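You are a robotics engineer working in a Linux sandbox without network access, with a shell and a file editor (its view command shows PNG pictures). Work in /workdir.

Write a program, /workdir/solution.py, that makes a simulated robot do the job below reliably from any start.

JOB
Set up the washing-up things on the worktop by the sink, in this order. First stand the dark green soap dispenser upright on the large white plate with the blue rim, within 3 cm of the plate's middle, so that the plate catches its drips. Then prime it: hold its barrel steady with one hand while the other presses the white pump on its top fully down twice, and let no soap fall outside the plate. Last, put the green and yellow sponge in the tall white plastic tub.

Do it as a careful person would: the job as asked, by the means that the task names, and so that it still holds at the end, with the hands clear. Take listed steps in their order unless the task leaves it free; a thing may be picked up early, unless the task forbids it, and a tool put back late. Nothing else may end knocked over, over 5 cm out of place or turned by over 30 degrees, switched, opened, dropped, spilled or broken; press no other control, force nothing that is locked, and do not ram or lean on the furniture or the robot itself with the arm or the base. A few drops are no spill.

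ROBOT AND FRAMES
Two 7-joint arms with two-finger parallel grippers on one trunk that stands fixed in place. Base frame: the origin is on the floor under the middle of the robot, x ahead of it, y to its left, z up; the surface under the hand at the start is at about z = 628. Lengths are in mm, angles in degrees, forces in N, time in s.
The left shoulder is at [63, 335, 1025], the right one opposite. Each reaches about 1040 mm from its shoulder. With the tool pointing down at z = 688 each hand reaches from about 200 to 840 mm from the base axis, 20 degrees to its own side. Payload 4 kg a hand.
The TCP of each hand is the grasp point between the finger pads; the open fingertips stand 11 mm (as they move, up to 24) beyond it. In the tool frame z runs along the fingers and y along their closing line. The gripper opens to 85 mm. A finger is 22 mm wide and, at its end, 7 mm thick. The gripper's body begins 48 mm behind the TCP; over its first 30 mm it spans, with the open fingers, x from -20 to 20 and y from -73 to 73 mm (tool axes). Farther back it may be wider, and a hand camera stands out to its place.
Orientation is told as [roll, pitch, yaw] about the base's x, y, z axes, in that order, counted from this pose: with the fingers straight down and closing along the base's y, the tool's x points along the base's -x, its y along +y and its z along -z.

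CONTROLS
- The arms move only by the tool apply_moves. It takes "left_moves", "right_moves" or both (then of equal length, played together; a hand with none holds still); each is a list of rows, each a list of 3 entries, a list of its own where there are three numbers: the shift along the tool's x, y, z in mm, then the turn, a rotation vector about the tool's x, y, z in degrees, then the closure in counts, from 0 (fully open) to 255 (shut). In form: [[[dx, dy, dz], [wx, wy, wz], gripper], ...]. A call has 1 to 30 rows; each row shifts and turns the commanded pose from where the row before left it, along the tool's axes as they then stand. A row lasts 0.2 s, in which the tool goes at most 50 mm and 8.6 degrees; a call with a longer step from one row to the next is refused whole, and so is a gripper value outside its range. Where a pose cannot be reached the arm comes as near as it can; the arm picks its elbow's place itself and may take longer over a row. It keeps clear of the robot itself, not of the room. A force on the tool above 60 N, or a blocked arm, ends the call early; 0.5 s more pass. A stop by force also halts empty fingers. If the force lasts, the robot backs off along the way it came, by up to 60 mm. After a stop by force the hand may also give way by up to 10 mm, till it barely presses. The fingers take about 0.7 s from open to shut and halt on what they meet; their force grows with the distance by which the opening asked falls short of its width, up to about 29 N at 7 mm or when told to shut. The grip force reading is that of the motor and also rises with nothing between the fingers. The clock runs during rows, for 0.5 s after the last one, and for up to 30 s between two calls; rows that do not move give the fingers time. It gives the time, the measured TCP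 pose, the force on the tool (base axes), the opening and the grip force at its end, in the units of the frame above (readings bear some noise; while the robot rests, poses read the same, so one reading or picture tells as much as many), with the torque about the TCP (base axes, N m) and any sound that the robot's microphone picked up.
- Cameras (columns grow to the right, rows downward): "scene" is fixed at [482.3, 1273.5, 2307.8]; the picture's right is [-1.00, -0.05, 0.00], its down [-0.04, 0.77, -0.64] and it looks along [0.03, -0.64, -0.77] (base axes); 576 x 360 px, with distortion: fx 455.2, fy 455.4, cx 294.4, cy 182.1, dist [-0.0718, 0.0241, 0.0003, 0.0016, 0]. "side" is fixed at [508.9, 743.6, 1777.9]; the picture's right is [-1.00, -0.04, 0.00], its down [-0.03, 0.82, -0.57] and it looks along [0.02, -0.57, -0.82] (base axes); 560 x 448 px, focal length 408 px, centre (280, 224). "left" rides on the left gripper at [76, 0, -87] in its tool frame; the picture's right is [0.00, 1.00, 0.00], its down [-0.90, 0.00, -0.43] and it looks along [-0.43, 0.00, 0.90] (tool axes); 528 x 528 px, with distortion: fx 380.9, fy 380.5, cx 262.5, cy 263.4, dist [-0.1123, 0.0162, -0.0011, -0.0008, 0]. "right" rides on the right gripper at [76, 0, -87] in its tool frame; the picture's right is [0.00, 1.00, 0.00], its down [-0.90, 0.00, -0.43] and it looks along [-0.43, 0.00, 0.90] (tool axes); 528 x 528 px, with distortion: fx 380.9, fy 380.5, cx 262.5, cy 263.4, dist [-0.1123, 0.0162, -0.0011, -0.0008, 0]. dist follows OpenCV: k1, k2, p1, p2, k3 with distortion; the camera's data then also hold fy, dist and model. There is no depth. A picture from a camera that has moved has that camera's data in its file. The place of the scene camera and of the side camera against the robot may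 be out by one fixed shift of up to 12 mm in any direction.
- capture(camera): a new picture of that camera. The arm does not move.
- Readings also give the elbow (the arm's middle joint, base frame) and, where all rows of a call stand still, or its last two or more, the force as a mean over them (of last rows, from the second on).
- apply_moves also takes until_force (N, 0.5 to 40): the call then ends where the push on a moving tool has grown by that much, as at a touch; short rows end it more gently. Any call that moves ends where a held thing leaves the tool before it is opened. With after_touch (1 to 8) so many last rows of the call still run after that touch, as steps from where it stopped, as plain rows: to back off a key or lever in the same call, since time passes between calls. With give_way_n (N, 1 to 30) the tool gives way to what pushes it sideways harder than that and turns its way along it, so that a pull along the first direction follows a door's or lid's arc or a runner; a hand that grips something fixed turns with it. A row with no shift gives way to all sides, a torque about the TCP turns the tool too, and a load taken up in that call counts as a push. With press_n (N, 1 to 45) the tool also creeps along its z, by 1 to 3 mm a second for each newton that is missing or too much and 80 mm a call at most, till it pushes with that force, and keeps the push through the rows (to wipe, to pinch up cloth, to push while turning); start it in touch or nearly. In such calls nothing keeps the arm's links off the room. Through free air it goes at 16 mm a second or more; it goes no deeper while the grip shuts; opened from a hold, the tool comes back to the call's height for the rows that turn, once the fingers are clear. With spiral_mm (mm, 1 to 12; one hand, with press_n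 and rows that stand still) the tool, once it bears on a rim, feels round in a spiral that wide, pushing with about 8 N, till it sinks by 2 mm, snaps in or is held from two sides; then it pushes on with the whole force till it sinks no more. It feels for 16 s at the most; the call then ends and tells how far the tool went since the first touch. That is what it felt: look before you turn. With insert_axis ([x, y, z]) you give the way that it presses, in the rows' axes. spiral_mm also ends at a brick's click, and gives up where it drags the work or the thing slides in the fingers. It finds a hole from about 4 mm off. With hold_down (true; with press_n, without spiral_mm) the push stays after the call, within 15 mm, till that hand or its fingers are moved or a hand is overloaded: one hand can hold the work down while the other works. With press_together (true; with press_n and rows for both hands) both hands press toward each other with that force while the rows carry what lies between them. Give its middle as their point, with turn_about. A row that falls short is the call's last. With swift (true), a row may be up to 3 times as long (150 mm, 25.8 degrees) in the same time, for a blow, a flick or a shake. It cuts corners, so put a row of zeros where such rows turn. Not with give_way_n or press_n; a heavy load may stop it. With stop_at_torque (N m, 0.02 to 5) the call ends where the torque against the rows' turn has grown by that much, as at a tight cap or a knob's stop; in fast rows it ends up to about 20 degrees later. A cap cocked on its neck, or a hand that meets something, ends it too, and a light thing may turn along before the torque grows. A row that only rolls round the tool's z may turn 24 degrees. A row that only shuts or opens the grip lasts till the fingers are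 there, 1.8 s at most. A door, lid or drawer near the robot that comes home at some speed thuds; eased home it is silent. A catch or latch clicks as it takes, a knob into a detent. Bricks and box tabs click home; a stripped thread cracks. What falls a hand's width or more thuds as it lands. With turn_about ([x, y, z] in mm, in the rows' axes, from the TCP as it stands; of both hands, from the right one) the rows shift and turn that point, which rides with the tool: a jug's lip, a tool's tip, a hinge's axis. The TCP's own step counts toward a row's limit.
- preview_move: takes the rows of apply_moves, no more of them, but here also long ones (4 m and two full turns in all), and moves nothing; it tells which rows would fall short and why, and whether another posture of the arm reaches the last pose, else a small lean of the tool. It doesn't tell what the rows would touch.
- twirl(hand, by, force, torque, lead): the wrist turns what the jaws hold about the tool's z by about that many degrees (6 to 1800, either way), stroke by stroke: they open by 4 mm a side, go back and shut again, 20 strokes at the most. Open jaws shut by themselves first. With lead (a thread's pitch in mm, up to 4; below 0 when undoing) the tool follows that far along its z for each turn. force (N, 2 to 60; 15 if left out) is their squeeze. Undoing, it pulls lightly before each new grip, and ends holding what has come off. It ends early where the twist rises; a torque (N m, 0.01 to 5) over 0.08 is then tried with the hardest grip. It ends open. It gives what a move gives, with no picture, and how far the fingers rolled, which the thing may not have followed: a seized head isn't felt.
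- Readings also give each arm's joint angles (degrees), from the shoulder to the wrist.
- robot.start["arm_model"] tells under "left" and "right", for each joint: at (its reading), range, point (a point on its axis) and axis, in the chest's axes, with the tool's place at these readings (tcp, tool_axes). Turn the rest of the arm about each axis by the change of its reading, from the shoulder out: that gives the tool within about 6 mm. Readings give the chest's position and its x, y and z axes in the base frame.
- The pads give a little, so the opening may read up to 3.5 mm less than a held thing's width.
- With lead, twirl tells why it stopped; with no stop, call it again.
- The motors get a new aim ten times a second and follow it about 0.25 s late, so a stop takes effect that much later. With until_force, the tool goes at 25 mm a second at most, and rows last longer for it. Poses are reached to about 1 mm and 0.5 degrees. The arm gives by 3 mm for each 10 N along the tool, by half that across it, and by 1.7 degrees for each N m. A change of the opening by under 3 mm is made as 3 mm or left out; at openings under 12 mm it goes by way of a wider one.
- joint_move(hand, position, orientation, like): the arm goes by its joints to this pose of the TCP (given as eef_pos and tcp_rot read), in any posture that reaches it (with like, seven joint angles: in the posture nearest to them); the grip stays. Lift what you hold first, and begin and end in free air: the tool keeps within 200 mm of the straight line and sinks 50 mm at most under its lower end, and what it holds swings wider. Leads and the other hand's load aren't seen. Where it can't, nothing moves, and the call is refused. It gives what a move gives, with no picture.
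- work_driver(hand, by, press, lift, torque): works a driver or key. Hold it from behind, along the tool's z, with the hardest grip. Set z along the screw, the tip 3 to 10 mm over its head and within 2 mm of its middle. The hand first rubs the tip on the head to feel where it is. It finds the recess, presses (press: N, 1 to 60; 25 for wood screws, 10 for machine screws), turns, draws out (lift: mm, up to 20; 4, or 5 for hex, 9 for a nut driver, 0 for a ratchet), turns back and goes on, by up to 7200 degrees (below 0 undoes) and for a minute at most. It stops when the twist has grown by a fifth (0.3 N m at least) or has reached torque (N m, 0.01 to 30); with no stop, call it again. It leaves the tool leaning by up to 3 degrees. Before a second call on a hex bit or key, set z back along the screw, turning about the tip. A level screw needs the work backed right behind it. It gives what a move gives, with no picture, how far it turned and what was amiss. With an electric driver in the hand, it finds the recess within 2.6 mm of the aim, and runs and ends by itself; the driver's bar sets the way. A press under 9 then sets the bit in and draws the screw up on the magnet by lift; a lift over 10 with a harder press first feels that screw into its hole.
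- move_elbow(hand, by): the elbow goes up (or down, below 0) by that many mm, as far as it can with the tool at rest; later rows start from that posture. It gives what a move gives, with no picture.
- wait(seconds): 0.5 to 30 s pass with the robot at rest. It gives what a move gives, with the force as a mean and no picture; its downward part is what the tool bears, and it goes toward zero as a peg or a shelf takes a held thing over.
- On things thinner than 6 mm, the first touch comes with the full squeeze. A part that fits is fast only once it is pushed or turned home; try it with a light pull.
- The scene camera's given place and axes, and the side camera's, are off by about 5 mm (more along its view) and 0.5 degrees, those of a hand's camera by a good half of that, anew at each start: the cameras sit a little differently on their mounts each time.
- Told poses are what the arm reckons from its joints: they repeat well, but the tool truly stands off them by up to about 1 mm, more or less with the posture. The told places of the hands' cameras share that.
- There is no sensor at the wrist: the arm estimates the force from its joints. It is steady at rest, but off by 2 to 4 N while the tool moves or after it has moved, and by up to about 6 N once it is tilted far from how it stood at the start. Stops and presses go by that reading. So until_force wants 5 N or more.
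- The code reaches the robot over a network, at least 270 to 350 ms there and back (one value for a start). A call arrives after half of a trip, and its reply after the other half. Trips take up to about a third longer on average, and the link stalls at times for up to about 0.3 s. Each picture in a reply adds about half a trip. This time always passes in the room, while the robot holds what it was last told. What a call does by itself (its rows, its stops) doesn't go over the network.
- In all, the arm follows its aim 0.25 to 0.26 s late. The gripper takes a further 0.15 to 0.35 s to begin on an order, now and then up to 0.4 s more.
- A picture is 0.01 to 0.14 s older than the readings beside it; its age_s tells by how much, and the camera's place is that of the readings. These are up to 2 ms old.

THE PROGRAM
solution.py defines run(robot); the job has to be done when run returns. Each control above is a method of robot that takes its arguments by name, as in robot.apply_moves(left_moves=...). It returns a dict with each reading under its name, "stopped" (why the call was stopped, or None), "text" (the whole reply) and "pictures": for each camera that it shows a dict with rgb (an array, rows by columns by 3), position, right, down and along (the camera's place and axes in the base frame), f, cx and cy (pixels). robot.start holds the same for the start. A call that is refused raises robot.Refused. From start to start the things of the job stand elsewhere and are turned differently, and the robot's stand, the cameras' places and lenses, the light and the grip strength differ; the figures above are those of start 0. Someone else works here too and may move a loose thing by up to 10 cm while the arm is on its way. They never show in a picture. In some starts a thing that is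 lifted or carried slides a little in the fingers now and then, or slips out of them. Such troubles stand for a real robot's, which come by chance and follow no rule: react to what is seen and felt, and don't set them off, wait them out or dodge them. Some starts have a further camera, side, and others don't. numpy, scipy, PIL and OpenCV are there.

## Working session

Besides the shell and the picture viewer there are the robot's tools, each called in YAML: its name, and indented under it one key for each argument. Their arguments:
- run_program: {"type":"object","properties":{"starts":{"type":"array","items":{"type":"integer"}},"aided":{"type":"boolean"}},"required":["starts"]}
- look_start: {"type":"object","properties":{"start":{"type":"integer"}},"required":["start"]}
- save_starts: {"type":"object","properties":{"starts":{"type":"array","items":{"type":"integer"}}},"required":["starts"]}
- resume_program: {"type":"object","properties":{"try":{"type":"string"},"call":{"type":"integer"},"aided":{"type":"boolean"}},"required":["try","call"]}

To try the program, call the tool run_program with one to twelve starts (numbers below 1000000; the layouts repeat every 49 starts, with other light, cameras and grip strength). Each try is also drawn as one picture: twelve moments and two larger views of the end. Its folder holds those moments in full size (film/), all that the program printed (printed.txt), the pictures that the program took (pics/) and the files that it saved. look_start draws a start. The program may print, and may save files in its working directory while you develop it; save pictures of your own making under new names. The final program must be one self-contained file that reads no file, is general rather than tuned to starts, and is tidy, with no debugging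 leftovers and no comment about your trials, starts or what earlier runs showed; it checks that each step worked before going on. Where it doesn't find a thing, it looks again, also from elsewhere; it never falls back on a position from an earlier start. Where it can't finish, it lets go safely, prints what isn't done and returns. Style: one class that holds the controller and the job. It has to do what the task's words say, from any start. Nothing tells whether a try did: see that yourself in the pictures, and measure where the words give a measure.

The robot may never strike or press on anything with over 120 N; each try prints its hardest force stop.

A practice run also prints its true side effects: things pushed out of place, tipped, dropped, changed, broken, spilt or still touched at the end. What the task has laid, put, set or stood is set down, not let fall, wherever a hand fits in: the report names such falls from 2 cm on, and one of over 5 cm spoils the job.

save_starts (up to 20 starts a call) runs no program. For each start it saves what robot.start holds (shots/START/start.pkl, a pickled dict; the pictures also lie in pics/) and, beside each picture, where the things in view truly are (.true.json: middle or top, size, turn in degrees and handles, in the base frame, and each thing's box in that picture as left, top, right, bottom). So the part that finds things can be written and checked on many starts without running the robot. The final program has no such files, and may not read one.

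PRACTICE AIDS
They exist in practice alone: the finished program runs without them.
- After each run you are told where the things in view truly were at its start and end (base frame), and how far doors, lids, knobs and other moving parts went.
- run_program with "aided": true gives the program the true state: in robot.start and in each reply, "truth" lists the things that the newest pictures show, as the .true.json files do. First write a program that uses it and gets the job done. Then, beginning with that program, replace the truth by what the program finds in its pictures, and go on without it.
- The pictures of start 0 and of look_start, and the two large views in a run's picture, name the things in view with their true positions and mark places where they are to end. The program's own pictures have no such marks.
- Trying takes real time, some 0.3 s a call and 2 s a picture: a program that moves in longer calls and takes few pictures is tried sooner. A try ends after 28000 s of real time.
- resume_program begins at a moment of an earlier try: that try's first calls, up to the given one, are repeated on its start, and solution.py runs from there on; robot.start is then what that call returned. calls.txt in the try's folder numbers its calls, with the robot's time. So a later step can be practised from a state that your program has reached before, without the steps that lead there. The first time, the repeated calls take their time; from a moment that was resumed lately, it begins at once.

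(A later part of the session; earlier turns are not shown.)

View /workdir/out/a.png

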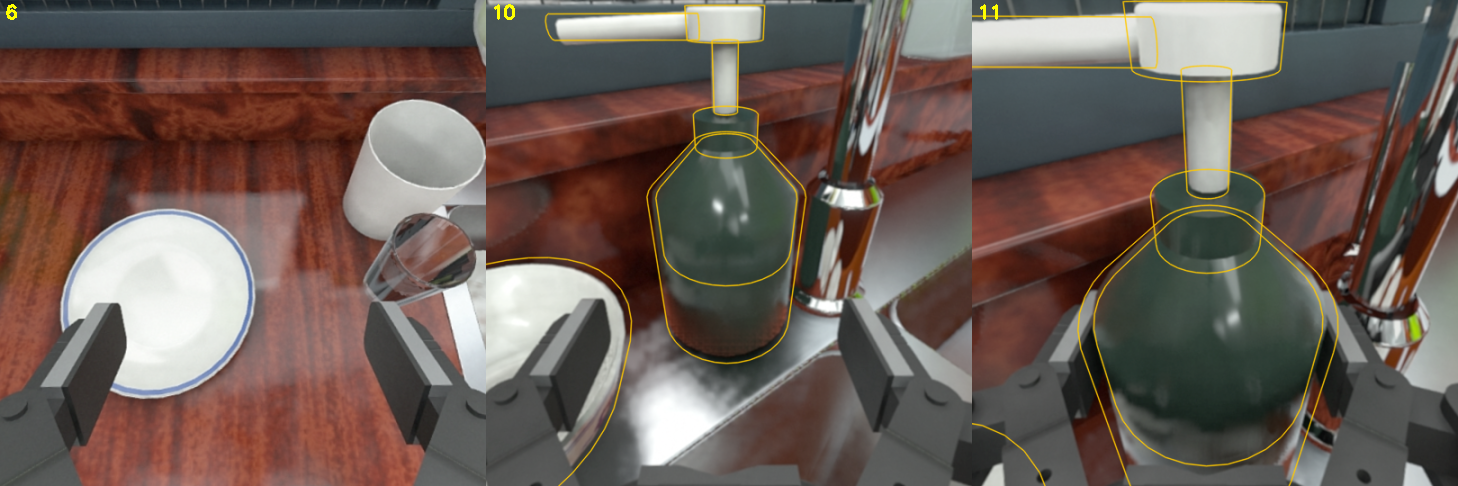

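```bash
cd /workdir; ls; wc -l src/*; cat tools/build.sh; cat src/00_head.py src/20_room.py
```

```text
out
pics
runs
shots
solution.py
src
start0
tools
  108 src/00_head.py
  140 src/10_kin.py
  126 src/20_room.py
  225 src/30_move.py
  184 src/40_see.py
  147 src/45_find.py
  565 src/50_job.py
 1495 total
#!/bin/bash
cd /workdir; cat src/*.py $1 > ${2:-solution.py}
"""Sets up the washing-up things: dispenser on the plate, two pump strokes, sponge in the tub.

Lengths are in mm and angles in degrees, in the robot's base frame. A hand's pose is five numbers:
x, y, z of the TCP, the heading of the side that carries the camera, and the lean of the fingers
from straight down toward that heading. The closing line thus always lies level.
"""
import itertools

import cv2
import numpy as np
from scipy import ndimage, optimize
from scipy.spatial.transform import Rotation

HANDS = ("left", "right")
OPEN = 85.0
CAMERA = (76, 0, -87)

# The things. Outlines are (radius, height over the foot).
WORKTOP = 810.0
BARREL = ((36, 0), (38, 3), (38, 86), (15, 110))
COLLAR = ((13.8, 108), (13.8, 122))
STEM = ((5, 123), (5, 149))
HEAD = ((14.4, 149.5), (14.4, 160))
NOZZLE_LENGTH, NOZZLE_HEIGHT, NOZZLE_RADIUS, STROKE = 65.0, 153.5, 4.2, 14.0
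PLATE_RADIUS, PLATE_HEIGHT, PLATE_FLOOR = 110.0, 27.0, 8.0
TUB, TUB_FLOOR = ((47.5, 0), (57.5, 130)), 5.0
GLASS = ((31, 0), (41, 118))
BOWL = ((25, 0), (48, 25), (58, 56))
SPONGE = np.array([93.0, 62.5, 32.0])
VESSELS = {"plate": (((55, 0), (PLATE_RADIUS, PLATE_HEIGHT - 2), (PLATE_RADIUS, PLATE_HEIGHT)), "china"),
           "tub": (TUB, "white"), "glass": (GLASS, "glass"), "bowl": (BOWL, "china")}

# The robot's own column, and the space that the hands keep out of until they have seen what is in it.
TRUNK = (-70, 0, 90, 0, 1750)
UNSEEN = (((150, -1500, 0), (1500, 1500, WORKTOP + 165)), ((640, -1500, 0), (1500, 1500, 2000)))

# The kitchen's fixtures, measured from the point of the worktop's front edge that is in line with
# the sink's left side. Boxes are two corners; posts are x, y, radius, foot, top.
SILL = 566.0
BOXES = (((-30, 0, -810), (700, 1500, 0)), ((-30, -1500, -810), (700, 0, 4)),
         ((SILL, -1500, 0), (700, 1500, 115)), ((624, -1500, 0), (900, 1500, 900)), ((380, 665, 0), (700, 1500, 260)))
POSTS = ((499, -421, 25, 0, 15), (499, -421, 19, 0, 100), (499, -421, 14, 0, 400),
         (524, -459, 25, 50, 190), (459, -452, 22, 330, 440), (419, -482, 22, 360, 450),
         (379, -514, 22, 340, 440), (341, -544, 22, 290, 400))
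BAGS = ((494, 6, 63, 230, 650), (494, -54, 63, 230, 650), (494, -4, 40, 199, 230), (494, -44, 40, 199, 230),
        (493, -180, 62, 255, 630), (493, -224, 62, 255, 630), (493, -184, 38, 226, 255), (493, -220, 38, 226, 255))
BASIN = ((90, -800), (462, -29))
LEDGE = 4.0
WORK_AREA, LEDGE_AREA = ((0, 0), (570, 630)), ((450, -420), (570, 0))

# Where the hands look from at first, measured likewise, as poses.
LOOKOUTS = (("left", (170, 460, 380, 0, 28)), ("left", (240, 240, 290, 0, 50)),
            ("right", (300, -260, 230, 0, 64)), ("right", (290, -40, 230, 10, 64)))
# Where they search for a lost thing: hand, place and slant of the view.
SEARCH = (("left", (230, 200), 10), ("left", (230, 450), 10), ("left", (420, 180), 35), ("right", (470, -60), 50),
          ("right", (480, -280), 50), ("left", (420, 430), 35))
# Side grips on the barrel as lean, height over the foot and how much they are disliked.
BARREL_GRIPS = ((80, 68, 0), (70, 64, 15), (87, 78, 25), (60, 62, 60))
STAND_OFF = 75.0
# Farther from its shoulder than this, an arm sinks under the dispenser's weight.
LOADED_REACH = 955.0
# Room is left under a carried thing for it to slide this far in the fingers. Beyond that it is gripped anew.
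SLIDE_ROOM = 11.0
# The farthest that the barrel can slide and still be held. It is assumed for a slide that is felt but not seen.
WORST_SLIDE = 32.0
# Grips on a lying thing as lean and the further lean that stands it up, and how far the sponge is squeezed.
FALLEN_GRIPS = ((-10, 90), (-20, 90), (-32, 90), (32, -90))
SPONGE_GRIPS = ((-20, 90), (-38, 90), (48, -90))
SQUEEZE = 12.5
MOST_SETBACKS = 14

# Pictures are redrawn for this pinhole camera. MOUNTS are the shifts that a hand's camera may have
# against its told place, and PAD_EDGES the edges of an open finger that show which it is.
PICTURE = 600
PINHOLE = np.array([[380, 0, PICTURE / 2], [0, 380, PICTURE / 2], [0, 0, 1.0]])
MOUNTS = np.array(list(itertools.product(np.arange(-7, 7.1, 0.5), repeat=3)))
PAD_EDGES = (((11, 49.5, -24), (11, 48.9, 6)), ((11, 43.9, -24), (11, 43.9, 6)),
             ((11, 44.5, 8.2), (11, 48.5, 8.2)), ((11, 44.5, -26.5), (11, 48.5, -26.5)),
             ((-11, 42.6, -24), (-11, 42.6, 7)), ((-6, 42.6, 11), (6, 42.6, 11)))


class Setback(Exception):
    """A step did not go as planned."""


class WashingUp:
    """The controller and the job."""

    def __init__(self, robot):
        self.robot = robot
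        self.state = robot.start
        self.random = np.random.default_rng(0)
        self.arms = {hand: self.read_arm(hand) for hand in HANDS}
        self.asked_gap = {hand: OPEN for hand in HANDS}
        self.mount_score = {hand: -1e-6 * np.linalg.norm(MOUNTS, axis=1) for hand in HANDS}
        self.casts = {hand: [] for hand in HANDS}
        self.corner = None
        self.bags = []
        self.things = {}
        self.last_view = {}
        self.clutter = None
        self.held = {}
        self.fetched = False
        self.on_plate = False
        self.strokes = 0
        self.stowed = False
        self.setbacks = 0

    # ------------------------------------------------------------------ keeping clear

    @staticmethod
    def fingertip(gap):
        """How far the fingertips stand beyond the TCP."""
        return 24 - 13 * (gap / OPEN) ** 2.7

    @classmethod
    def hand_balls(cls, gap):
        """The gripper, its camera and the wrist as balls (x, y, z, radius) in the tool frame."""
        tip = cls.fingertip(gap)
        knuckle, crank = np.array([gap / 2 + 21.5, tip - 49]), np.array([57 + gap / 14, -68 - gap / 6])
        balls = [(0, 0, -64, 18), (0, 0, -122, 42), (0, 0, -160, 42), (0, 0, -205, 45), (0, 0, -255, 48),
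                 (0, 0, -309, 56), (84, 0, -97, 21), (56, 0, -114, 10), (62, 0, -155, 21)]
        for side in (-1, 1):
            balls += [(x, side * (gap / 2 + 6.5), tip - back, 7) for x in (-5, 5) for back in (6, 18, 30)]
            balls += [(x, *(knuckle + (crank - knuckle) * share) * [side, 1], 11.5)
                      for x in (-6, 6) for share in (0, 0.33, 0.67, 1)]
            balls += [(0, side * 24, -72, 21), (62, side * 30, -155, 21)]
            balls += [(-42, side * 9, z, 18) for z in (-92, -107)]
        return np.array(balls, float)

    @staticmethod
    def placed(balls, place, axes):
        """Balls given in the tool frame, in the base frame."""
        centres = place[..., None, :] + balls[..., :3] @ np.swapaxes(axes, -1, -2)
        return np.concatenate([centres, np.broadcast_to(balls[..., 3:], centres.shape[:-1] + (1,))], -1)

    def arm_balls(self, hand, joints):
        points = self.forward(self.arms[hand], joints)[2]
        centres = self.spread(points[..., [1, 3, 5], :], 5)[..., 2:-1, :]
        return np.concatenate([centres, np.full(centres.shape[:-1] + (1,), 56.0)], -1)

    def hand_with_load(self, hand):
        """A hand as it is now and what it holds, as balls in the tool frame."""
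        balls, (place, axes) = self.hand_balls(self.gap(hand)), self.tool(hand)
        if hand not in self.held:
            return balls
        load = self.balls_of(self.held[hand]["name"])
        load = np.concatenate([load, load[load[:, 2] <= np.median(load[:, 2])] - (0, 0, SLIDE_ROOM, 0)])
        return np.concatenate([balls, self.placed(load, -place @ axes, axes.T)])

    def body(self, hand, joints):
        """The whole arm with its hand, as balls."""
        place, axes = self.forward(self.arms[hand], joints)[:2]
        gripper = self.placed(self.hand_balls(self.gap(hand)), place, axes)
        return np.concatenate([gripper, self.arm_balls(hand, joints)], -2)

    def balls_of(self, name):
        """The dispenser or the sponge as balls, where it was last seen."""
        thing = self.things[name]
        if name == "sponge":
            centres = self.choices(np.linspace(-37, 37, 6), (-22, 0, 22), (-7, 7)).T
            return self.placed(np.insert(centres, 3, 10, 1), thing["place"], thing["axes"])
        balls = [(0, 0, 38, 38), (0, 0, 64, 38), (0, 0, 86, 29), (0, 0, 115, 16), (0, 0, 148, 16)]
        balls += [(along, 0, NOZZLE_HEIGHT, 6) for along in (25, 37, 49, 60)]
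        balls += [(*(28 * self.level(heading)[:2]), 10, 11) for heading in np.arange(0, 360, 45.0)]
        return self.placed(np.array(balls, float), thing["place"], thing["axes"])

    def posts_of(self, name):
        """A thing as upright posts: x, y, radius, foot and top."""
        thing = self.things[name]
        x, y, foot = thing["place"]
        if name in VESSELS:
            radius, height = VESSELS[name][0][-1]
            return [(x, y, radius, foot, foot + height)]
        if name == "dispenser" and thing["axes"][2, 2] > 0.9:
            spout = thing["place"] + np.outer((25, 38, 50, 61), thing["axes"][:, 0])
            return ([(x, y, 38, foot, foot + 92), (x, y, 27, foot, foot + 104), (x, y, 15, foot, foot + 160)]
                    + [(*point[:2], 6, foot + 148, foot + 158) for point in spout])
        balls = self.balls_of(name)[:9] if name == "dispenser" else self.placed(
            np.insert(self.choices((-30, 0, 30), (-15, 15), (0,)).T, 3, 18, 1), thing["place"], thing["axes"])
        return [(x, y, radius, z - radius, z + radius) for x, y, z, radius in balls]

    def obstacles(self, hand, without=()):
        """What a hand has to keep clear of: boxes, upright posts, the tub, and the other arm as balls.

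        Things can be left out by name, and so can the "bags", the "worktop" and the other "arm".
        """
        other = HANDS[hand == "left"]
        room = {"boxes": list(UNSEEN), "posts": [TRUNK], "tubs": [],
                "balls": [] if "arm" in without else self.body(other, self.joints(other))}
        if self.corner is not None:
            room["boxes"] = list(np.add(BOXES[1:] if "worktop" in without else BOXES, (*self.corner, WORKTOP)))
            room["boxes"] += UNSEEN[:1] if self.clutter is None else ()
            room["posts"] += [*np.add(POSTS, (*self.corner, 0, WORKTOP, WORKTOP)), *(self.clutter or ())]
            room["posts"] += [] if "bags" in without else self.bags
        for name in sorted(set(self.things) - set(without) - {self.held.get(hand, {}).get("name")}):
            if name == "tub":
                room["tubs"].append(self.things[name]["place"])
            else:
                room["posts"] += self.posts_of(name)
        return room

    @staticmethod
    def clearance(balls, room):
        """The least distance between any of the balls and the room."""
        x, y, z, radius = np.moveaxis(balls.astype(np.float32), -1, 0)
        least = np.full(x.shape, 1000, np.float32)

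        def listed(kind):
            return np.array(room.get(kind, ()), float).tolist()

        def outside(*gaps):
            inside = np.minimum(np.maximum.reduce(gaps), 0)
            return inside + np.sqrt(sum(np.maximum(gap, 0) ** 2 for gap in gaps))

        for low, high in listed("boxes"):
            least = np.minimum(least, outside(*(np.maximum(a - v, v - b) for v, a, b in zip((x, y, z), low, high))))
        for px, py, size, foot, top in listed("posts"):
            sideways = np.sqrt((x - px) ** 2 + (y - py) ** 2) - size
            least = np.minimum(least, outside(sideways, np.maximum(foot - z, z - top)))
        for px, py, foot in listed("tubs"):
            wall = np.interp(z - foot, *np.array(TUB).T[::-1]) - 1.5
            sideways = np.abs(np.sqrt((x - px) ** 2 + (y - py) ** 2) - wall) - 1.5
            least = np.minimum(least, outside(sideways, z - foot - TUB[-1][1]))
        low, high = ([bound(values) for values in (x, y, z)] for bound in (np.min, np.max))
        for px, py, pz, size in listed("balls"):
            if np.all(np.abs(np.clip((px, py, pz), low, high) - (px, py, pz)) < size + 110):
                least = np.minimum(least, np.sqrt((x - px) ** 2 + (y - py) ** 2 + (z - pz) ** 2) - size - 6)
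        return (least - radius).min(-1)

    def bag_push(self, balls):
        """How far balls come within a finger's width of the hanging bags, which swing aside when brushed."""
        return np.maximum(8 - self.clearance(balls, {"posts": self.bags}), 0)
```

```bash
cd /workdir; cat src/50_job.py
```

```text
    # ------------------------------------------------------------------ looking around

    def survey(self):
        """Finds the worktop's corner and everything that stands on the worktop."""
        unmoved = HANDS if self.state is self.robot.start else ()
        views = [self.view(hand, self.state["pictures"][hand]) for hand in unmoved]
        for y in (130, -30, 290):
            self.go_to("left", np.array([[430.0, y, WORKTOP + 380, 0, 28]]), 0)
            views.append(self.look("left"))
            if self.find_corner(views):
                break
        else:
            raise Setback("the worktop's edges were not found")
        ahead, rise = self.choices((0, -30, 30, 60), (0, 20, 40))
        for hand, pose in LOOKOUTS:
            poses = np.tile(np.add(pose, (*self.corner, WORKTOP, 0, 0)), (len(rise), 1))
            self.go_to(hand, self.shifted(poses, ahead, 0, rise), np.abs(ahead) + rise)
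            views.append(self.look(hand))
        self.find_corner(views)
        names = "plate", "dispenser", "tub", "sponge", "glass", "bowl"
        missing = [name for name in names if not self.find(name, views)]
        for view in self.search() if missing else ():
            views.append(view)
            missing = [name for name in missing if not self.find(name, views)]
            if not missing:
                break
        self.find_clutter(views)

    def look_at(self, hand, point, slant=15.0, distance=330.0):
        """A view of a point, from about this far and this far off the vertical."""
        heading = np.degrees(np.arctan2(*(point - self.arms[hand]["point"][1])[1::-1]))
        turn, tilt, farther = self.choices(range(-90, 91, 15), (0, 12, -12, 25), (0, -40, 40, 90))
        poses = np.stack([*np.broadcast_arrays(*point, heading + turn), slant + tilt + 15], -1)
        axes, (ahead, down) = self.axes(poses), (np.sin(np.radians(slant + tilt)), np.cos(np.radians(slant + tilt)))
        poses = self.shifted(poses, -(distance + farther) * ahead, 0, (distance + farther) * down)
        poses[:, :3] -= axes @ CAMERA
        self.go_to(hand, poses, 0.4 * np.abs(turn) + 2 * np.abs(tilt) + 0.4 * np.abs(farther))
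        return self.look(hand)

    def search(self):
        """Views of the worktop and the sink's ledge from further places, one by one."""
        for hand, spot, slant in SEARCH:
            try:
                if hand not in self.held:
                    yield self.look_at(hand, np.add((*spot, 50), (*self.corner, WORKTOP)), slant, 380)
            except Setback:
                continue

    def locate(self, name, hand, **how):
        """Finds a thing afresh: where it was last seen, and failing that anywhere by the sink."""
        if name in self.things:
            point = self.things[name]["place"] + (0, 0, 60 * (name in ("dispenser", "tub")))
            if self.find(name, [self.look_at(hand, point, **how)]):
                return
        views = []
        for view in self.search():
            views.append(view)
            if self.find(name, views):
                return
        raise Setback(f"the {name} was not found")

    def still_there(self, name, hand, within=12):
        """Measures a thing's place again from where a hand is and tells whether it is about where it was."""
        before = self.things[name]["place"]
        return self.find(name, [self.look(hand)]) and np.linalg.norm(self.things[name]["place"] - before) < within

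    # ------------------------------------------------------------------ holding

    def take_hold(self, hand, name, asked, expected):
        """Closes the fingers on a thing and checks by their opening and force that they have it."""
        self.set_gap(hand, asked)
        (place, axes), thing = self.tool(hand), self.things[name]
        self.held[hand] = {"name": name, "gap": expected, "checked": self.gap(hand), "rest": self.pose(hand),
                           "offset": (thing["place"] - place) @ axes, "turn": axes.T @ thing["axes"],
                           "slip": np.zeros(3)}
        if abs(self.gap(hand) - expected) > (9 if name == "sponge" else 5) or not self.holds(hand):
            del self.held[hand]
            raise Setback(f"the {hand} hand missed the {name}")

    def holds(self, hand):
        return self.gap(hand) > self.held[hand]["gap"] - 12 and self.state[f"{hand}_grip_force"] > 1.5

    def has_shifted(self, hand):
        """Whether the fingers' opening has changed since the hold was last checked."""
        return abs(self.gap(hand) - self.held[hand]["checked"]) > 0.15

    def in_hand(self, hand, slip):
        """Where a held thing is, after a slip along the tool's x and z and about its y."""
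        hold, (place, axes) = self.held[hand], self.tool(hand)
        turn = axes @ Rotation.from_euler("y", slip[2], degrees=True).as_matrix()
        return {"place": place + axes @ (slip[0], 0, slip[1]) + turn @ hold["offset"], "axes": turn @ hold["turn"]}

    def check_hold(self, hand):
        """Makes sure that a hand still has what it took, and sees how that has slid. Tells whether it sits well."""
        hold, down = self.held[hand], -self.tool(hand)[1][2, [0, 2]]
        if not self.holds(hand):
            raise Setback(f"the {hold['name']} has slipped out of the {hand} hand")
        score, slip = self.fit([self.look(hand)], lambda *slip: self.parts(hold["name"], self.in_hand(hand, slip))[:5],
                               [hold["slip"] + (*down * drop, 0) for drop in range(0, 36, 5)], (4, 4, 5))
        if score > 0.5 and np.linalg.norm(slip[:2]) < WORST_SLIDE + 10:
            hold["slip"] = slip
        elif hold["name"] == "dispenser" and self.has_shifted(hand):
            hold["slip"] = np.array([*down * WORST_SLIDE, 0])
        hold["checked"], self.things[hold["name"]] = self.gap(hand), self.in_hand(hand, hold["slip"])
        return self.slid(hand) < SLIDE_ROOM and self.gap(hand) > hold["gap"] - 2.5

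    def slid(self, hand):
        return np.linalg.norm(self.held[hand]["slip"][:2])

    def hang(self, hand):
        """How far a held thing reaches down below the TCP."""
        name = self.held[hand]["name"]
        return self.pose(hand)[2] - min(points[:, 2].min() for points, _ in self.parts(name, self.things[name]))

    def let_go(self, hand, gap=OPEN):
        self.held.pop(hand, None)
        self.set_gap(hand, gap)

    def set_down(self, hand, floor):
        """Lowers a held thing till it is twice felt to stand on a floor, or has surely reached it."""
        goal, height = self.pose(hand), np.inf
        doubt = self.slid(hand) + 5 if self.held[hand]["name"] == "dispenser" else self.slid(hand) / 2
        goal[2] = floor + self.hang(hand) - doubt
        while self.slide(hand, goal, pace=2.5, until_force=6) and self.pose(hand)[2] < height - 1:
            height = self.pose(hand)[2]

    def put_down(self, hand):
        """Sets down what a hand holds: on the spot if it is nearly down already, else where it was taken from or,
        for the upright dispenser, on a free place nearer by.
        """
        if hand not in self.held or not self.holds(hand):
            return
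        hold, pose = self.held[hand], self.pose(hand)
        goal = self.shifted(hold["rest"], up=14 + self.slid(hand))
        away = np.linalg.norm((goal - pose)[:2])
        nearly_down = pose[2] - self.hang(hand) < WORKTOP + PLATE_HEIGHT - 7 and np.min(pose[:2] - self.corner) > 35
        try:
            if away > 10 and not nearly_down:
                if hold["name"] == "dispenser" and not self.fallen():
                    way = self.standing_place(hand, "dispenser", pose, 0, OPEN)[2]
                    if way is not None and np.linalg.norm((way[0] - pose)[:2]) < away + 100:
                        goal = way[0]
                self.carry(hand, goal)
        finally:
            self.set_down(hand, WORKTOP)

    def grip_from_above(self, hand, name, way, posture, width, asked):
        """Takes a hand to the start of a way down, aims it afresh, closes it on a thing and lifts that a little."""
        self.travel(hand, posture)
        before = self.things[name]
        if not self.still_there(name, hand):
            raise Setback(f"the {name} is no longer where it was")
        way = way[:2] + (*(self.things[name]["place"] - before["place"]), 0, 0)
        self.set_gap(hand, min(width + 20, OPEN))
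        self.slide(hand, way[0] + 0.2 * (way[1] - way[0]), way[1], pace=10)
        self.take_hold(hand, name, asked, asked or width)
        self.slide(hand, self.shifted(self.pose(hand), up=25), pace=8)
        self.check_hold(hand)

    def standing_place(self, hand, name, grip, tip, gap, after=None):
        """The best way to stand a thing on a free spot and draw back, once the hand at this grip has leant by tip."""
        place = self.things[name]["place"]
        ahead, aside, turn = self.choices(*[np.arange(-200, 201, 40)] * 2, np.arange(-180, 181, 20))
        height, lean = WORKTOP + (SPONGE[0] / 2 if name == "sponge" else 0), grip[4] + tip
        poses = np.stack(np.broadcast_arrays(place[0] + ahead, place[1] + aside, height, grip[3] + turn, lean), -1)
        room = self.obstacles(hand, [name, "worktop", "bags"])
        columns = np.stack(np.broadcast_arrays(*poses.T[:2, :, None], WORKTOP + np.array([20, 80, 140, 200]), 38), -1)
        free, inward = self.clearance(columns, room), (poses[:, :2] - self.corner).min(1)
        cost = 0.25 * np.hypot(ahead, aside) + 0.2 * np.abs(turn)
        cost += 2 * np.maximum(42 - free, 0) + 2 * np.maximum(90 - inward, 0)
        cost += 5 * self.overreach("right", poses) * (name == "dispenser")
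        cost[(free < 7) | (inward < 50) | (poses[:, 1] - self.corner[1] > WORK_AREA[1][1] - 50)] = np.inf
        poses[:, :3] -= self.axes(poses) @ ((place - grip[:3]) @ self.axes(grip))
        corners = np.stack([self.shifted(poses, up=25), poses, self.shifted(poses, -60 * np.sign(lean), 0, 20)], 1)
        return self.choose(hand, corners, self.hand_balls(gap), room, cost, 20, 5, after)

    def stand_up(self, name, grips, width, asked):
        """Stands a lying thing on its end, on a free spot of the worktop.

        Each of the grips on offer is a hand, a stack of poses, their costs and the lean that stands the thing up.
        """
        plans, gap = [], min(width + 20, OPEN)
        for hand, poses, costs, tip in grips:
            corners = np.stack([self.shifted(poses, up=75), poses], 1)
            room = self.obstacles(hand, [name, "worktop", "bags"])
            cost, posture, way = self.choose(hand, corners, self.hand_balls(gap), room, costs, 10, -3)
            if cost < np.inf:
                cost += self.standing_place(hand, name, way[1], tip, gap, (way[0], posture))[0]
                plans.append((cost, hand, tip, way, posture))
        _, hand, tip, way, posture = self.cheapest(plans, f"no way to stand the {name} up")
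        self.grip_from_above(hand, name, way, posture, width, asked)
        plan = self.standing_place(hand, name, self.pose(hand), tip, gap)
        way = self.cheapest([plan], f"no place to stand the {name}")[2]
        self.carry(hand, way[0])
        self.check_hold(hand)
        self.set_down(hand, WORKTOP)
        self.let_go(hand, gap)
        self.slide(hand, way[2], pace=10)
        self.set_gap(hand, OPEN)

    # ------------------------------------------------------------------ the dispenser

    def nozzle(self):
        return np.degrees(np.arctan2(*self.things["dispenser"]["axes"][1::-1, 0]))

    def barrel_grip(self, foot, grip, room, cost_of, after=None):
        """The best way for the right hand in from the side to a barrel: cost, first posture and poses.

        cost_of rates the hand's heading and how far it stops short of the barrel's axis.
        """
        heading, short = self.choices(np.arange(-90, 121, 3), (0, 3, 6, 9, 14, 19, 24))
        poses = self.shifted(np.stack(np.broadcast_arrays(*foot[:2], foot[2] + grip[1], heading, grip[0]), -1), -short)
        corners = np.stack([self.shifted(poses, -STAND_OFF), poses, self.shifted(poses, up=12)], 1)
        cost = cost_of(heading, short) + grip[2]
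        return self.choose("right", corners, self.hand_balls(OPEN), room, cost, 12, -2, after)

    @staticmethod
    def shallow(short):
        """The cost of gripping short of the barrel's axis, from where it is easily squeezed out of the fingers."""
        return np.where(short < 10, 8 * short ** 2, np.inf)

    def pump_room(self, *without):
        """The right hand's obstacles, with only the pump left of the dispenser."""
        room = self.obstacles("right", ["dispenser", "bags", *without])
        room["posts"] += self.posts_of("dispenser")[2:]
        return room

    def grip_over_plate(self, grip, after=None):
        """The best side grip at the plate's middle."""
        return self.barrel_grip(self.ground(*self.things["plate"]["place"][:2]), grip,
                                self.obstacles("right", ["dispenser", "bags", "arm"]),
                                lambda heading, short: 0.2 * np.abs(heading - 40) + short ** 2, after)

    def grip_barrel(self, way, posture):
        """Takes the right hand to the start of a way in, aims it afresh and shuts it on the barrel."""
        self.travel("right", posture)
        before = self.things["dispenser"]
        if not self.still_there("dispenser", "right", 20):
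            raise Setback("the dispenser is no longer where it was")
        across = self.level(way[0, 3] + 90)
        shift = across * ((self.things["dispenser"]["place"] - before["place"]) @ across)
        self.things["dispenser"] = {**before, "place": before["place"] + shift}
        way = way[:2] + (*shift, 0, 0)
        self.slide("right", self.shifted(way[0], 10), way[1], pace=10)
        self.take_hold("right", "dispenser", 0, 73.5)

    def watch_plate(self):
        """Looks down on the plate with the left hand and notes whether the dispenser stands in its middle."""
        for _ in range(2):
            before = self.things.get("plate")
            self.locate("plate", "left", slant=0, distance=440)
            if before and np.linalg.norm(self.things["plate"]["place"] - before["place"]) < 20:
                break
        found = self.find_on_plate(self.last_view["left"])
        if found:
            self.things["dispenser"] = found
        self.on_plate = bool(found) and self.off_middle() < 25
        return self.on_plate

    def off_middle(self):
        return np.linalg.norm((self.things["dispenser"]["place"] - self.things["plate"]["place"])[:2])

    def check_plate(self):
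        if not self.watch_plate():
            raise Setback("the dispenser does not stand in the plate's middle")

    def lift_dispenser(self):
        """Lifts the dispenser, drawing it out from under the lip of the window sill if need be."""
        rest = self.pose("right")
        rest[0] -= max(self.things["dispenser"]["place"][0] + BARREL[1][0] + 6 - self.corner[0] - SILL, 0)
        self.held["right"]["rest"] = rest
< truncated lines 273-295 >
...TE_FLOOR)
        if not self.still_there("plate", "left"):
            self.slide("right", *ramp[::-1], pace=5)
            return False
        return True

    def fallen(self):
        return "dispenser" in self.things and self.things["dispenser"]["axes"][2, 2] < 0.7

    def right_dispenser(self):
        """Stands the fallen dispenser up again, with whichever hand can."""
        self.on_plate = False
        self.locate("dispenser", "left")
        if not self.fallen():
            return
        self.park("left")
        foot, axis = self.things["dispenser"]["place"], self.things["dispenser"]["axes"][:, 2]
        along, pitch = np.degrees(np.arctan2(*axis[1::-1])), np.degrees(np.arcsin(axis[2]))
        grips, (height, short) = [], self.choices((54, 62, 70, 78), (0, 5))
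        for hand, (lean, tip) in itertools.product(HANDS, FALLEN_GRIPS):
            heading, slope = self.wrap(along + 90 - tip), np.sign(tip) * pitch
            poses = np.stack(np.broadcast_arrays(*(foot + np.outer(height, axis)).T, heading, lean + slope), -1)
            poses[:, :3] -= self.axes(poses)[..., 2] * (short[:, None] + max(abs(lean) - 20, 0) / 4)
            grips.append((hand, poses, 2 * (height - 54) + abs(lean + 20) + self.shallow(short), tip - slope))
        self.stand_up("dispenser", grips, 73.5, 0)

    def stand_dispenser(self):
        """Carries the dispenser to the middle of the plate and sets it down."""
        def cost_of(heading, short):
            return 0.3 * np.abs(heading - 15) + self.shallow(short)

        if self.watch_plate():
            return
        if self.fetched or "dispenser" not in self.things:
            self.locate("dispenser", "right", slant=52, distance=320)
            if self.fallen():
                raise Setback("the dispenser has fallen over")
            self.watch_plate()
        self.fetched = True
        plans = []
        for grip in BARREL_GRIPS:
            cost, posture, way = self.barrel_grip(self.things["dispenser"]["place"], grip, self.pump_room(), cost_of)
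            if cost < np.inf:
                plans.append((cost + self.grip_over_plate(grip, (way[0], posture))[0], grip, way, posture))
        _, grip, way, posture = self.cheapest(plans, "no way to take the dispenser to the plate")
        self.grip_barrel(way, posture)
        self.lift_dispenser()
        if not any(self.lower_onto_plate(grip) for _ in range(10)):
            raise Setback("the dispenser could not be lowered onto the plate")
        self.let_go("right")
        self.slide("right", self.shifted(self.pose("right"), -STAND_OFF, 0, 7), pace=12)
        self.check_plate()

    def turn_dispenser(self, wanted):
        """Takes the dispenser by its head with the left hand and turns its nozzle toward a heading."""
        head, owed = self.things["dispenser"]["place"] + (0, 0, HEAD[1][1]), self.wrap(wanted - self.nozzle())
        askew, lean, turn = self.choices(np.add.outer((0, 180), (-24, 0, 24)).ravel(), (0, 15, 30),
                                         np.add.outer((0, -360 * np.sign(owed)), np.arange(-90, 91, 15)).ravel() + owed)
        poses = np.stack(np.broadcast_arrays(*head, self.wrap(self.nozzle() + askew), lean), -1)
        poses[:, :3] -= self.axes(poses)[..., 2] * 14 + (0, 0, 5)
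        corners = np.stack([self.shifted(poses, up=45), poses, self.shifted(poses, up=6, turn=turn),
                            self.shifted(poses, up=45, turn=turn)], 1)
        left = np.abs(self.wrap(owed - turn))
        cost = np.where((left < abs(owed) - 10) & (np.abs(turn) < 200), 1.5 * np.maximum(left - 15, 0), np.inf)
        cost += 0.2 * np.abs(turn) + 0.5 * lean + 0.4 * np.abs(self.wrap(2 * askew))
        room = self.obstacles("left", ["dispenser", "bags"])
        plan = self.choose("left", corners, self.hand_balls(55), room, cost, 15, 4)
        _, posture, way = self.cheapest([plan], "no way to turn the dispenser")
        self.travel("left", posture)
        self.set_gap("left", 55)
        self.slide("left", way[1], pace=8)
        self.take_hold("left", "dispenser", 0, 28.5)
        self.slide("left", self.shifted(way[1], up=7), pace=2)
        self.slide("left", way[2])
        self.slide("left", self.shifted(way[2], up=-6.5), pace=2)
        self.let_go("left", 55)
        self.slide("left", way[3], pace=10)
        self.set_gap("left", OPEN)

    def hold_barrel(self):
        """Grips the barrel with the right hand so that the nozzle points away from that hand."""
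        def misfit(heading):
            return np.maximum(np.abs(self.wrap(heading - self.nozzle())) - 45, 0)

        def cost_of(heading, short):
            return 0.2 * np.abs(heading - 40) + np.minimum(2 * misfit(heading), 60) + self.shallow(short)

        for _ in range(5):
            foot, room = self.things["dispenser"]["place"], self.pump_room("arm")
            plans = [self.barrel_grip(foot, grip, room, cost_of) for grip in BARREL_GRIPS[:3]]
            _, posture, way = self.cheapest(plans, "no way to hold the barrel")
            if misfit(way[1, 3]) <= 15:
                self.grip_barrel(way, posture)
                return
            self.turn_dispenser(way[1, 3])
            self.check_plate()
        raise Setback("the nozzle could not be turned away from the holding hand")

    def press_pump(self):
        """One stroke of the pump from 15 mm over it: down in steps till it yields no more, and up again."""
        top, rest = self.tool("left")[0][2] - 15, self.state["left_wrist_force"][2]
        sunk, travel, bottomed = 15 + STROKE - 4, 0.0, False
        self.nudge("left", -sunk, 2.5)
        while not bottomed and sunk < 70 and self.state["left_wrist_force"][2] - rest < 50:
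            self.nudge("left", -3, 3)
            sunk, before, travel = sunk + 3, travel, top - self.tool("left")[0][2]
            bottomed = travel > STROKE - 3 and travel - before < 0.4
        self.nudge("left", sunk, 5)
        self.call("wait", seconds=1.5)
        if travel < STROKE - 3 or travel > STROKE + 6:
            raise Setback("the pump did not go down to its stop")
        self.strokes += 1
        print(f"Stroke {self.strokes}: the pump went down by {travel:.1f} mm, to its stop.")

    def prime(self):
        """Holds the barrel with the right hand and presses the pump with the left one's shut fingers."""
        if self.setbacks:
            self.check_plate()
        self.hold_barrel()
        self.set_gap("left", 0)
        heading, lean = self.choices(np.arange(-180, 180, 15), (0, 10, 20, 30))
        head = self.things["dispenser"]["place"] + (0, 0, HEAD[1][1])
        poses = np.stack(np.broadcast_arrays(*head, heading, lean), -1)
        axes = self.axes(poses)
        poses[:, :3] += 8 * (lean > 0)[:, None] * axes[..., 0] - self.fingertip(0) * axes[..., 2]
        room = self.obstacles("left", ["dispenser", "bags"])
        room["balls"] = room["balls"][np.linalg.norm(room["balls"][:, :2] - head[:2], axis=1) > 66]
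        corners = np.stack([self.shifted(poses, up=45), self.shifted(poses, up=-STROKE - 8)], 1)
        plan = self.choose("left", corners, self.hand_balls(0), room, 1.5 * lean + 0.1 * np.abs(heading), 20, 3)
        _, posture, way = self.cheapest([plan], "no way to reach the pump")
        self.travel("left", posture)
        self.slide("left", self.shifted(way[0], up=-30), pace=8)
        while self.strokes < 2:
            if not self.holds("right"):
                raise Setback("the right hand has lost the barrel")
            self.press_pump()
        self.call("wait", seconds=2)
        self.slide("left", way[0], pace=10)
        self.let_go("right")
        self.slide("right", self.shifted(self.pose("right"), -STAND_OFF), pace=12)
        self.set_gap("left", OPEN)
        self.check_plate()

    # ------------------------------------------------------------------ the sponge

    def stand_sponge(self):
        """Stands the lying sponge on its end, so that it can be taken by its thin side."""
        sponge, grips = self.things["sponge"], []
        width = SPONGE[1 + (abs(sponge["axes"][2, 1]) > 0.5)]
        along = np.degrees(np.arctan2(*sponge["axes"][1::-1, 0]))
        for heading, (lean, tip) in itertools.product(self.wrap(along + np.array([0, 180])), SPONGE_GRIPS):
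            tips = np.stack(np.broadcast_arrays(*sponge["place"] - (0, 0, 5), heading, np.full(3, lean)), -1)
            poses = self.shifted(tips, np.sign(tip) * np.array([10, 0, 20]), 0, 10 * abs(np.sin(np.radians(lean))) - 6)
            poses[:, :3] -= self.axes(poses)[..., 2] * self.fingertip(width - SQUEEZE)
            grips.append(("left", poses, np.array([0, 20, 20]), tip))
        self.stand_up("sponge", grips, width, width - SQUEEZE)

    def tub_entry(self, grip, after=None):
        """The best way down into the tub for the upright sponge, taken at this grip."""
        tub, lean, reach = self.things["tub"]["place"], grip[4], grip[2] - WORKTOP
        now = self.pose("left")[3] if after is None else after[0][3]
        turn, tilt, short, ahead = self.choices(np.arange(-240, 241, 15), (0, 15, 30), (3, 7, 11, 16, 22), (0, 5, 10))
        corners = []
        for height, share in ((TUB[1][1] + 14, 1), (TUB[1][1] - 50, 0.45), (TUB_FLOOR + short, 0)):
            angle = np.radians(tilt * share * np.sign(lean + 1))
            foot = np.stack(np.broadcast_arrays(*tub[:2], tub[2] + height, now + turn, lean + np.degrees(angle)), -1)
            corners.append(self.shifted(foot, ahead * np.sign(lean) + (14 - reach) * np.sin(angle), 0,
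                                        reach * np.cos(angle) + 30 * np.abs(np.sin(angle))))
        upright = self.axes(np.array([0, 0, 0, 0, lean])).T
        top = self.placed(np.array([(-22, 0, 14, 10), (22, 0, 14, 10.0)]), np.zeros(3), upright)
        shape, room = np.concatenate([self.hand_balls(SPONGE[2] + 3), top]), self.obstacles("left", ["sponge", "bags"])
        cost = tilt + 0.25 * short ** 2 + ahead + 0.15 * np.abs(turn)
        return self.choose("left", np.stack(corners, 1), shape, room, cost, 4, 1.5, after)

    def tub_has_stayed(self):
        """Whether the tub is still where it was. If the sponge's hand sees too little of it, the other one looks."""
        before = self.things["tub"]
        if not self.find("tub", [self.look("left")]):
            self.locate("tub", "right", slant=50, distance=420)
        if np.linalg.norm(self.things["tub"]["place"] - before["place"]) > 8:
            return False
        self.things["tub"] = before
        return True

    def put_sponge_in_tub(self):
        """Takes the standing sponge by its thin side and lowers it to the tub's floor."""
        sponge, room, plans = self.things["sponge"], self.obstacles("left", ["sponge", "bags"]), []
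        across, shape = np.degrees(np.arctan2(*sponge["axes"][1::-1, 1])), self.hand_balls(SPONGE[2] + 20)
        for heading, lean in itertools.product(self.wrap(across + np.array([0, 180])), (0, 12, 22, 32, -12, -22, -32)):
            pose = np.array([*sponge["place"][:2], WORKTOP + SPONGE[0] + 5, heading, lean])
            corners = np.array([[self.shifted(pose, up=70), pose]])
            cost, posture, way = self.choose("left", corners, shape, room, 0.5 * abs(lean), 15, 3)
            if cost < np.inf:
                plans.append((cost + self.tub_entry(pose, (way[0], posture))[0], way, posture))
        _, grip, posture = self.cheapest(plans, "no way to take the sponge into the tub")
        self.grip_from_above("left", "sponge", grip, posture, SPONGE[2], SPONGE[2] - SQUEEZE)
        grip = self.pose("left")
        grip[2] = WORKTOP + self.hang("left")
        for _ in range(4):
            way = self.cheapest([self.tub_entry(grip)], "no way into the tub")[2]
            self.carry("left", way[0])
            self.check_hold("left")
            if self.tub_has_stayed():
                break
        else:
            raise Setback("the tub does not stay under the sponge")
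        self.slide("left", *way[:2], pace=8)
        self.slide("left", way[2], pace=4, until_force=7)
        self.let_go("left", SPONGE[2] + 3)
        self.slide("left", way[1], way[0], pace=10)
        self.back_off("left")
        self.set_gap("left", OPEN)

    def sponge_in_tub(self):
        """Whether the sponge was last at the tub and the left hand's last view shows it through the tub's mouth."""
        tub = self.things["tub"]["place"]
        mouth = tub + self.turned([(radius, TUB[1][1]) for radius in (12, 26, 37, 46)])
        return ("sponge" in self.things and np.linalg.norm((self.things["sponge"]["place"] - tub)[:2]) < TUB[1][0]
                and np.mean(self.sample(self.last_view["left"], "sponge", mouth) > 0.3) > 0.04)

    def stow_sponge(self):
        """Stands the sponge up and puts it in the tub, looking afresh before each step."""
        self.park("right")
        for _ in range(6):
            self.locate("tub", "left", slant=25, distance=380)
            if not self.sponge_in_tub():
                self.locate("sponge", "left")
            if self.sponge_in_tub():
                self.stowed = True
                return
            if abs(self.things["sponge"]["axes"][2, 0]) > 0.9:
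                self.put_sponge_in_tub()
            else:
                self.stand_sponge()
        raise Setback("the sponge did not get into the tub")

    # ------------------------------------------------------------------ the job

    def recover(self):
        """Sets down what the hands still hold and draws them back into free air."""
        for action, hand in itertools.product((self.put_down, self.let_go, self.back_off, self.park), HANDS):
            try:
                action(hand)
            except Setback as setback:
                print(f"Setback while clearing the hands: {setback}.")

    def run(self):
        while self.setbacks < MOST_SETBACKS:
            try:
                if self.clutter is None:
                    self.survey()
                if self.fallen():
                    self.right_dispenser()
                if not self.on_plate:
                    self.stand_dispenser()
                if self.strokes < 2:
                    self.prime()
                if not self.stowed:
                    self.stow_sponge()
                self.check_plate()
                print(f"Done: the primed dispenser stands {self.off_middle():.0f} mm from the plate's middle, "
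                      "and the sponge is in the tub.")
                return
            except Setback as setback:
                print(f"Setback: {setback}.")
                self.setbacks += 1
                self.recover()
        steps = {"the dispenser is not on the plate": self.on_plate, "the dispenser is not primed": self.strokes == 2,
                 "the sponge is not in the tub": self.stowed}
        undone = [words for words, done in steps.items() if not done] or ["the last check failed"]
        print(f"Not finished: {'; '.join(undone)}.")
```

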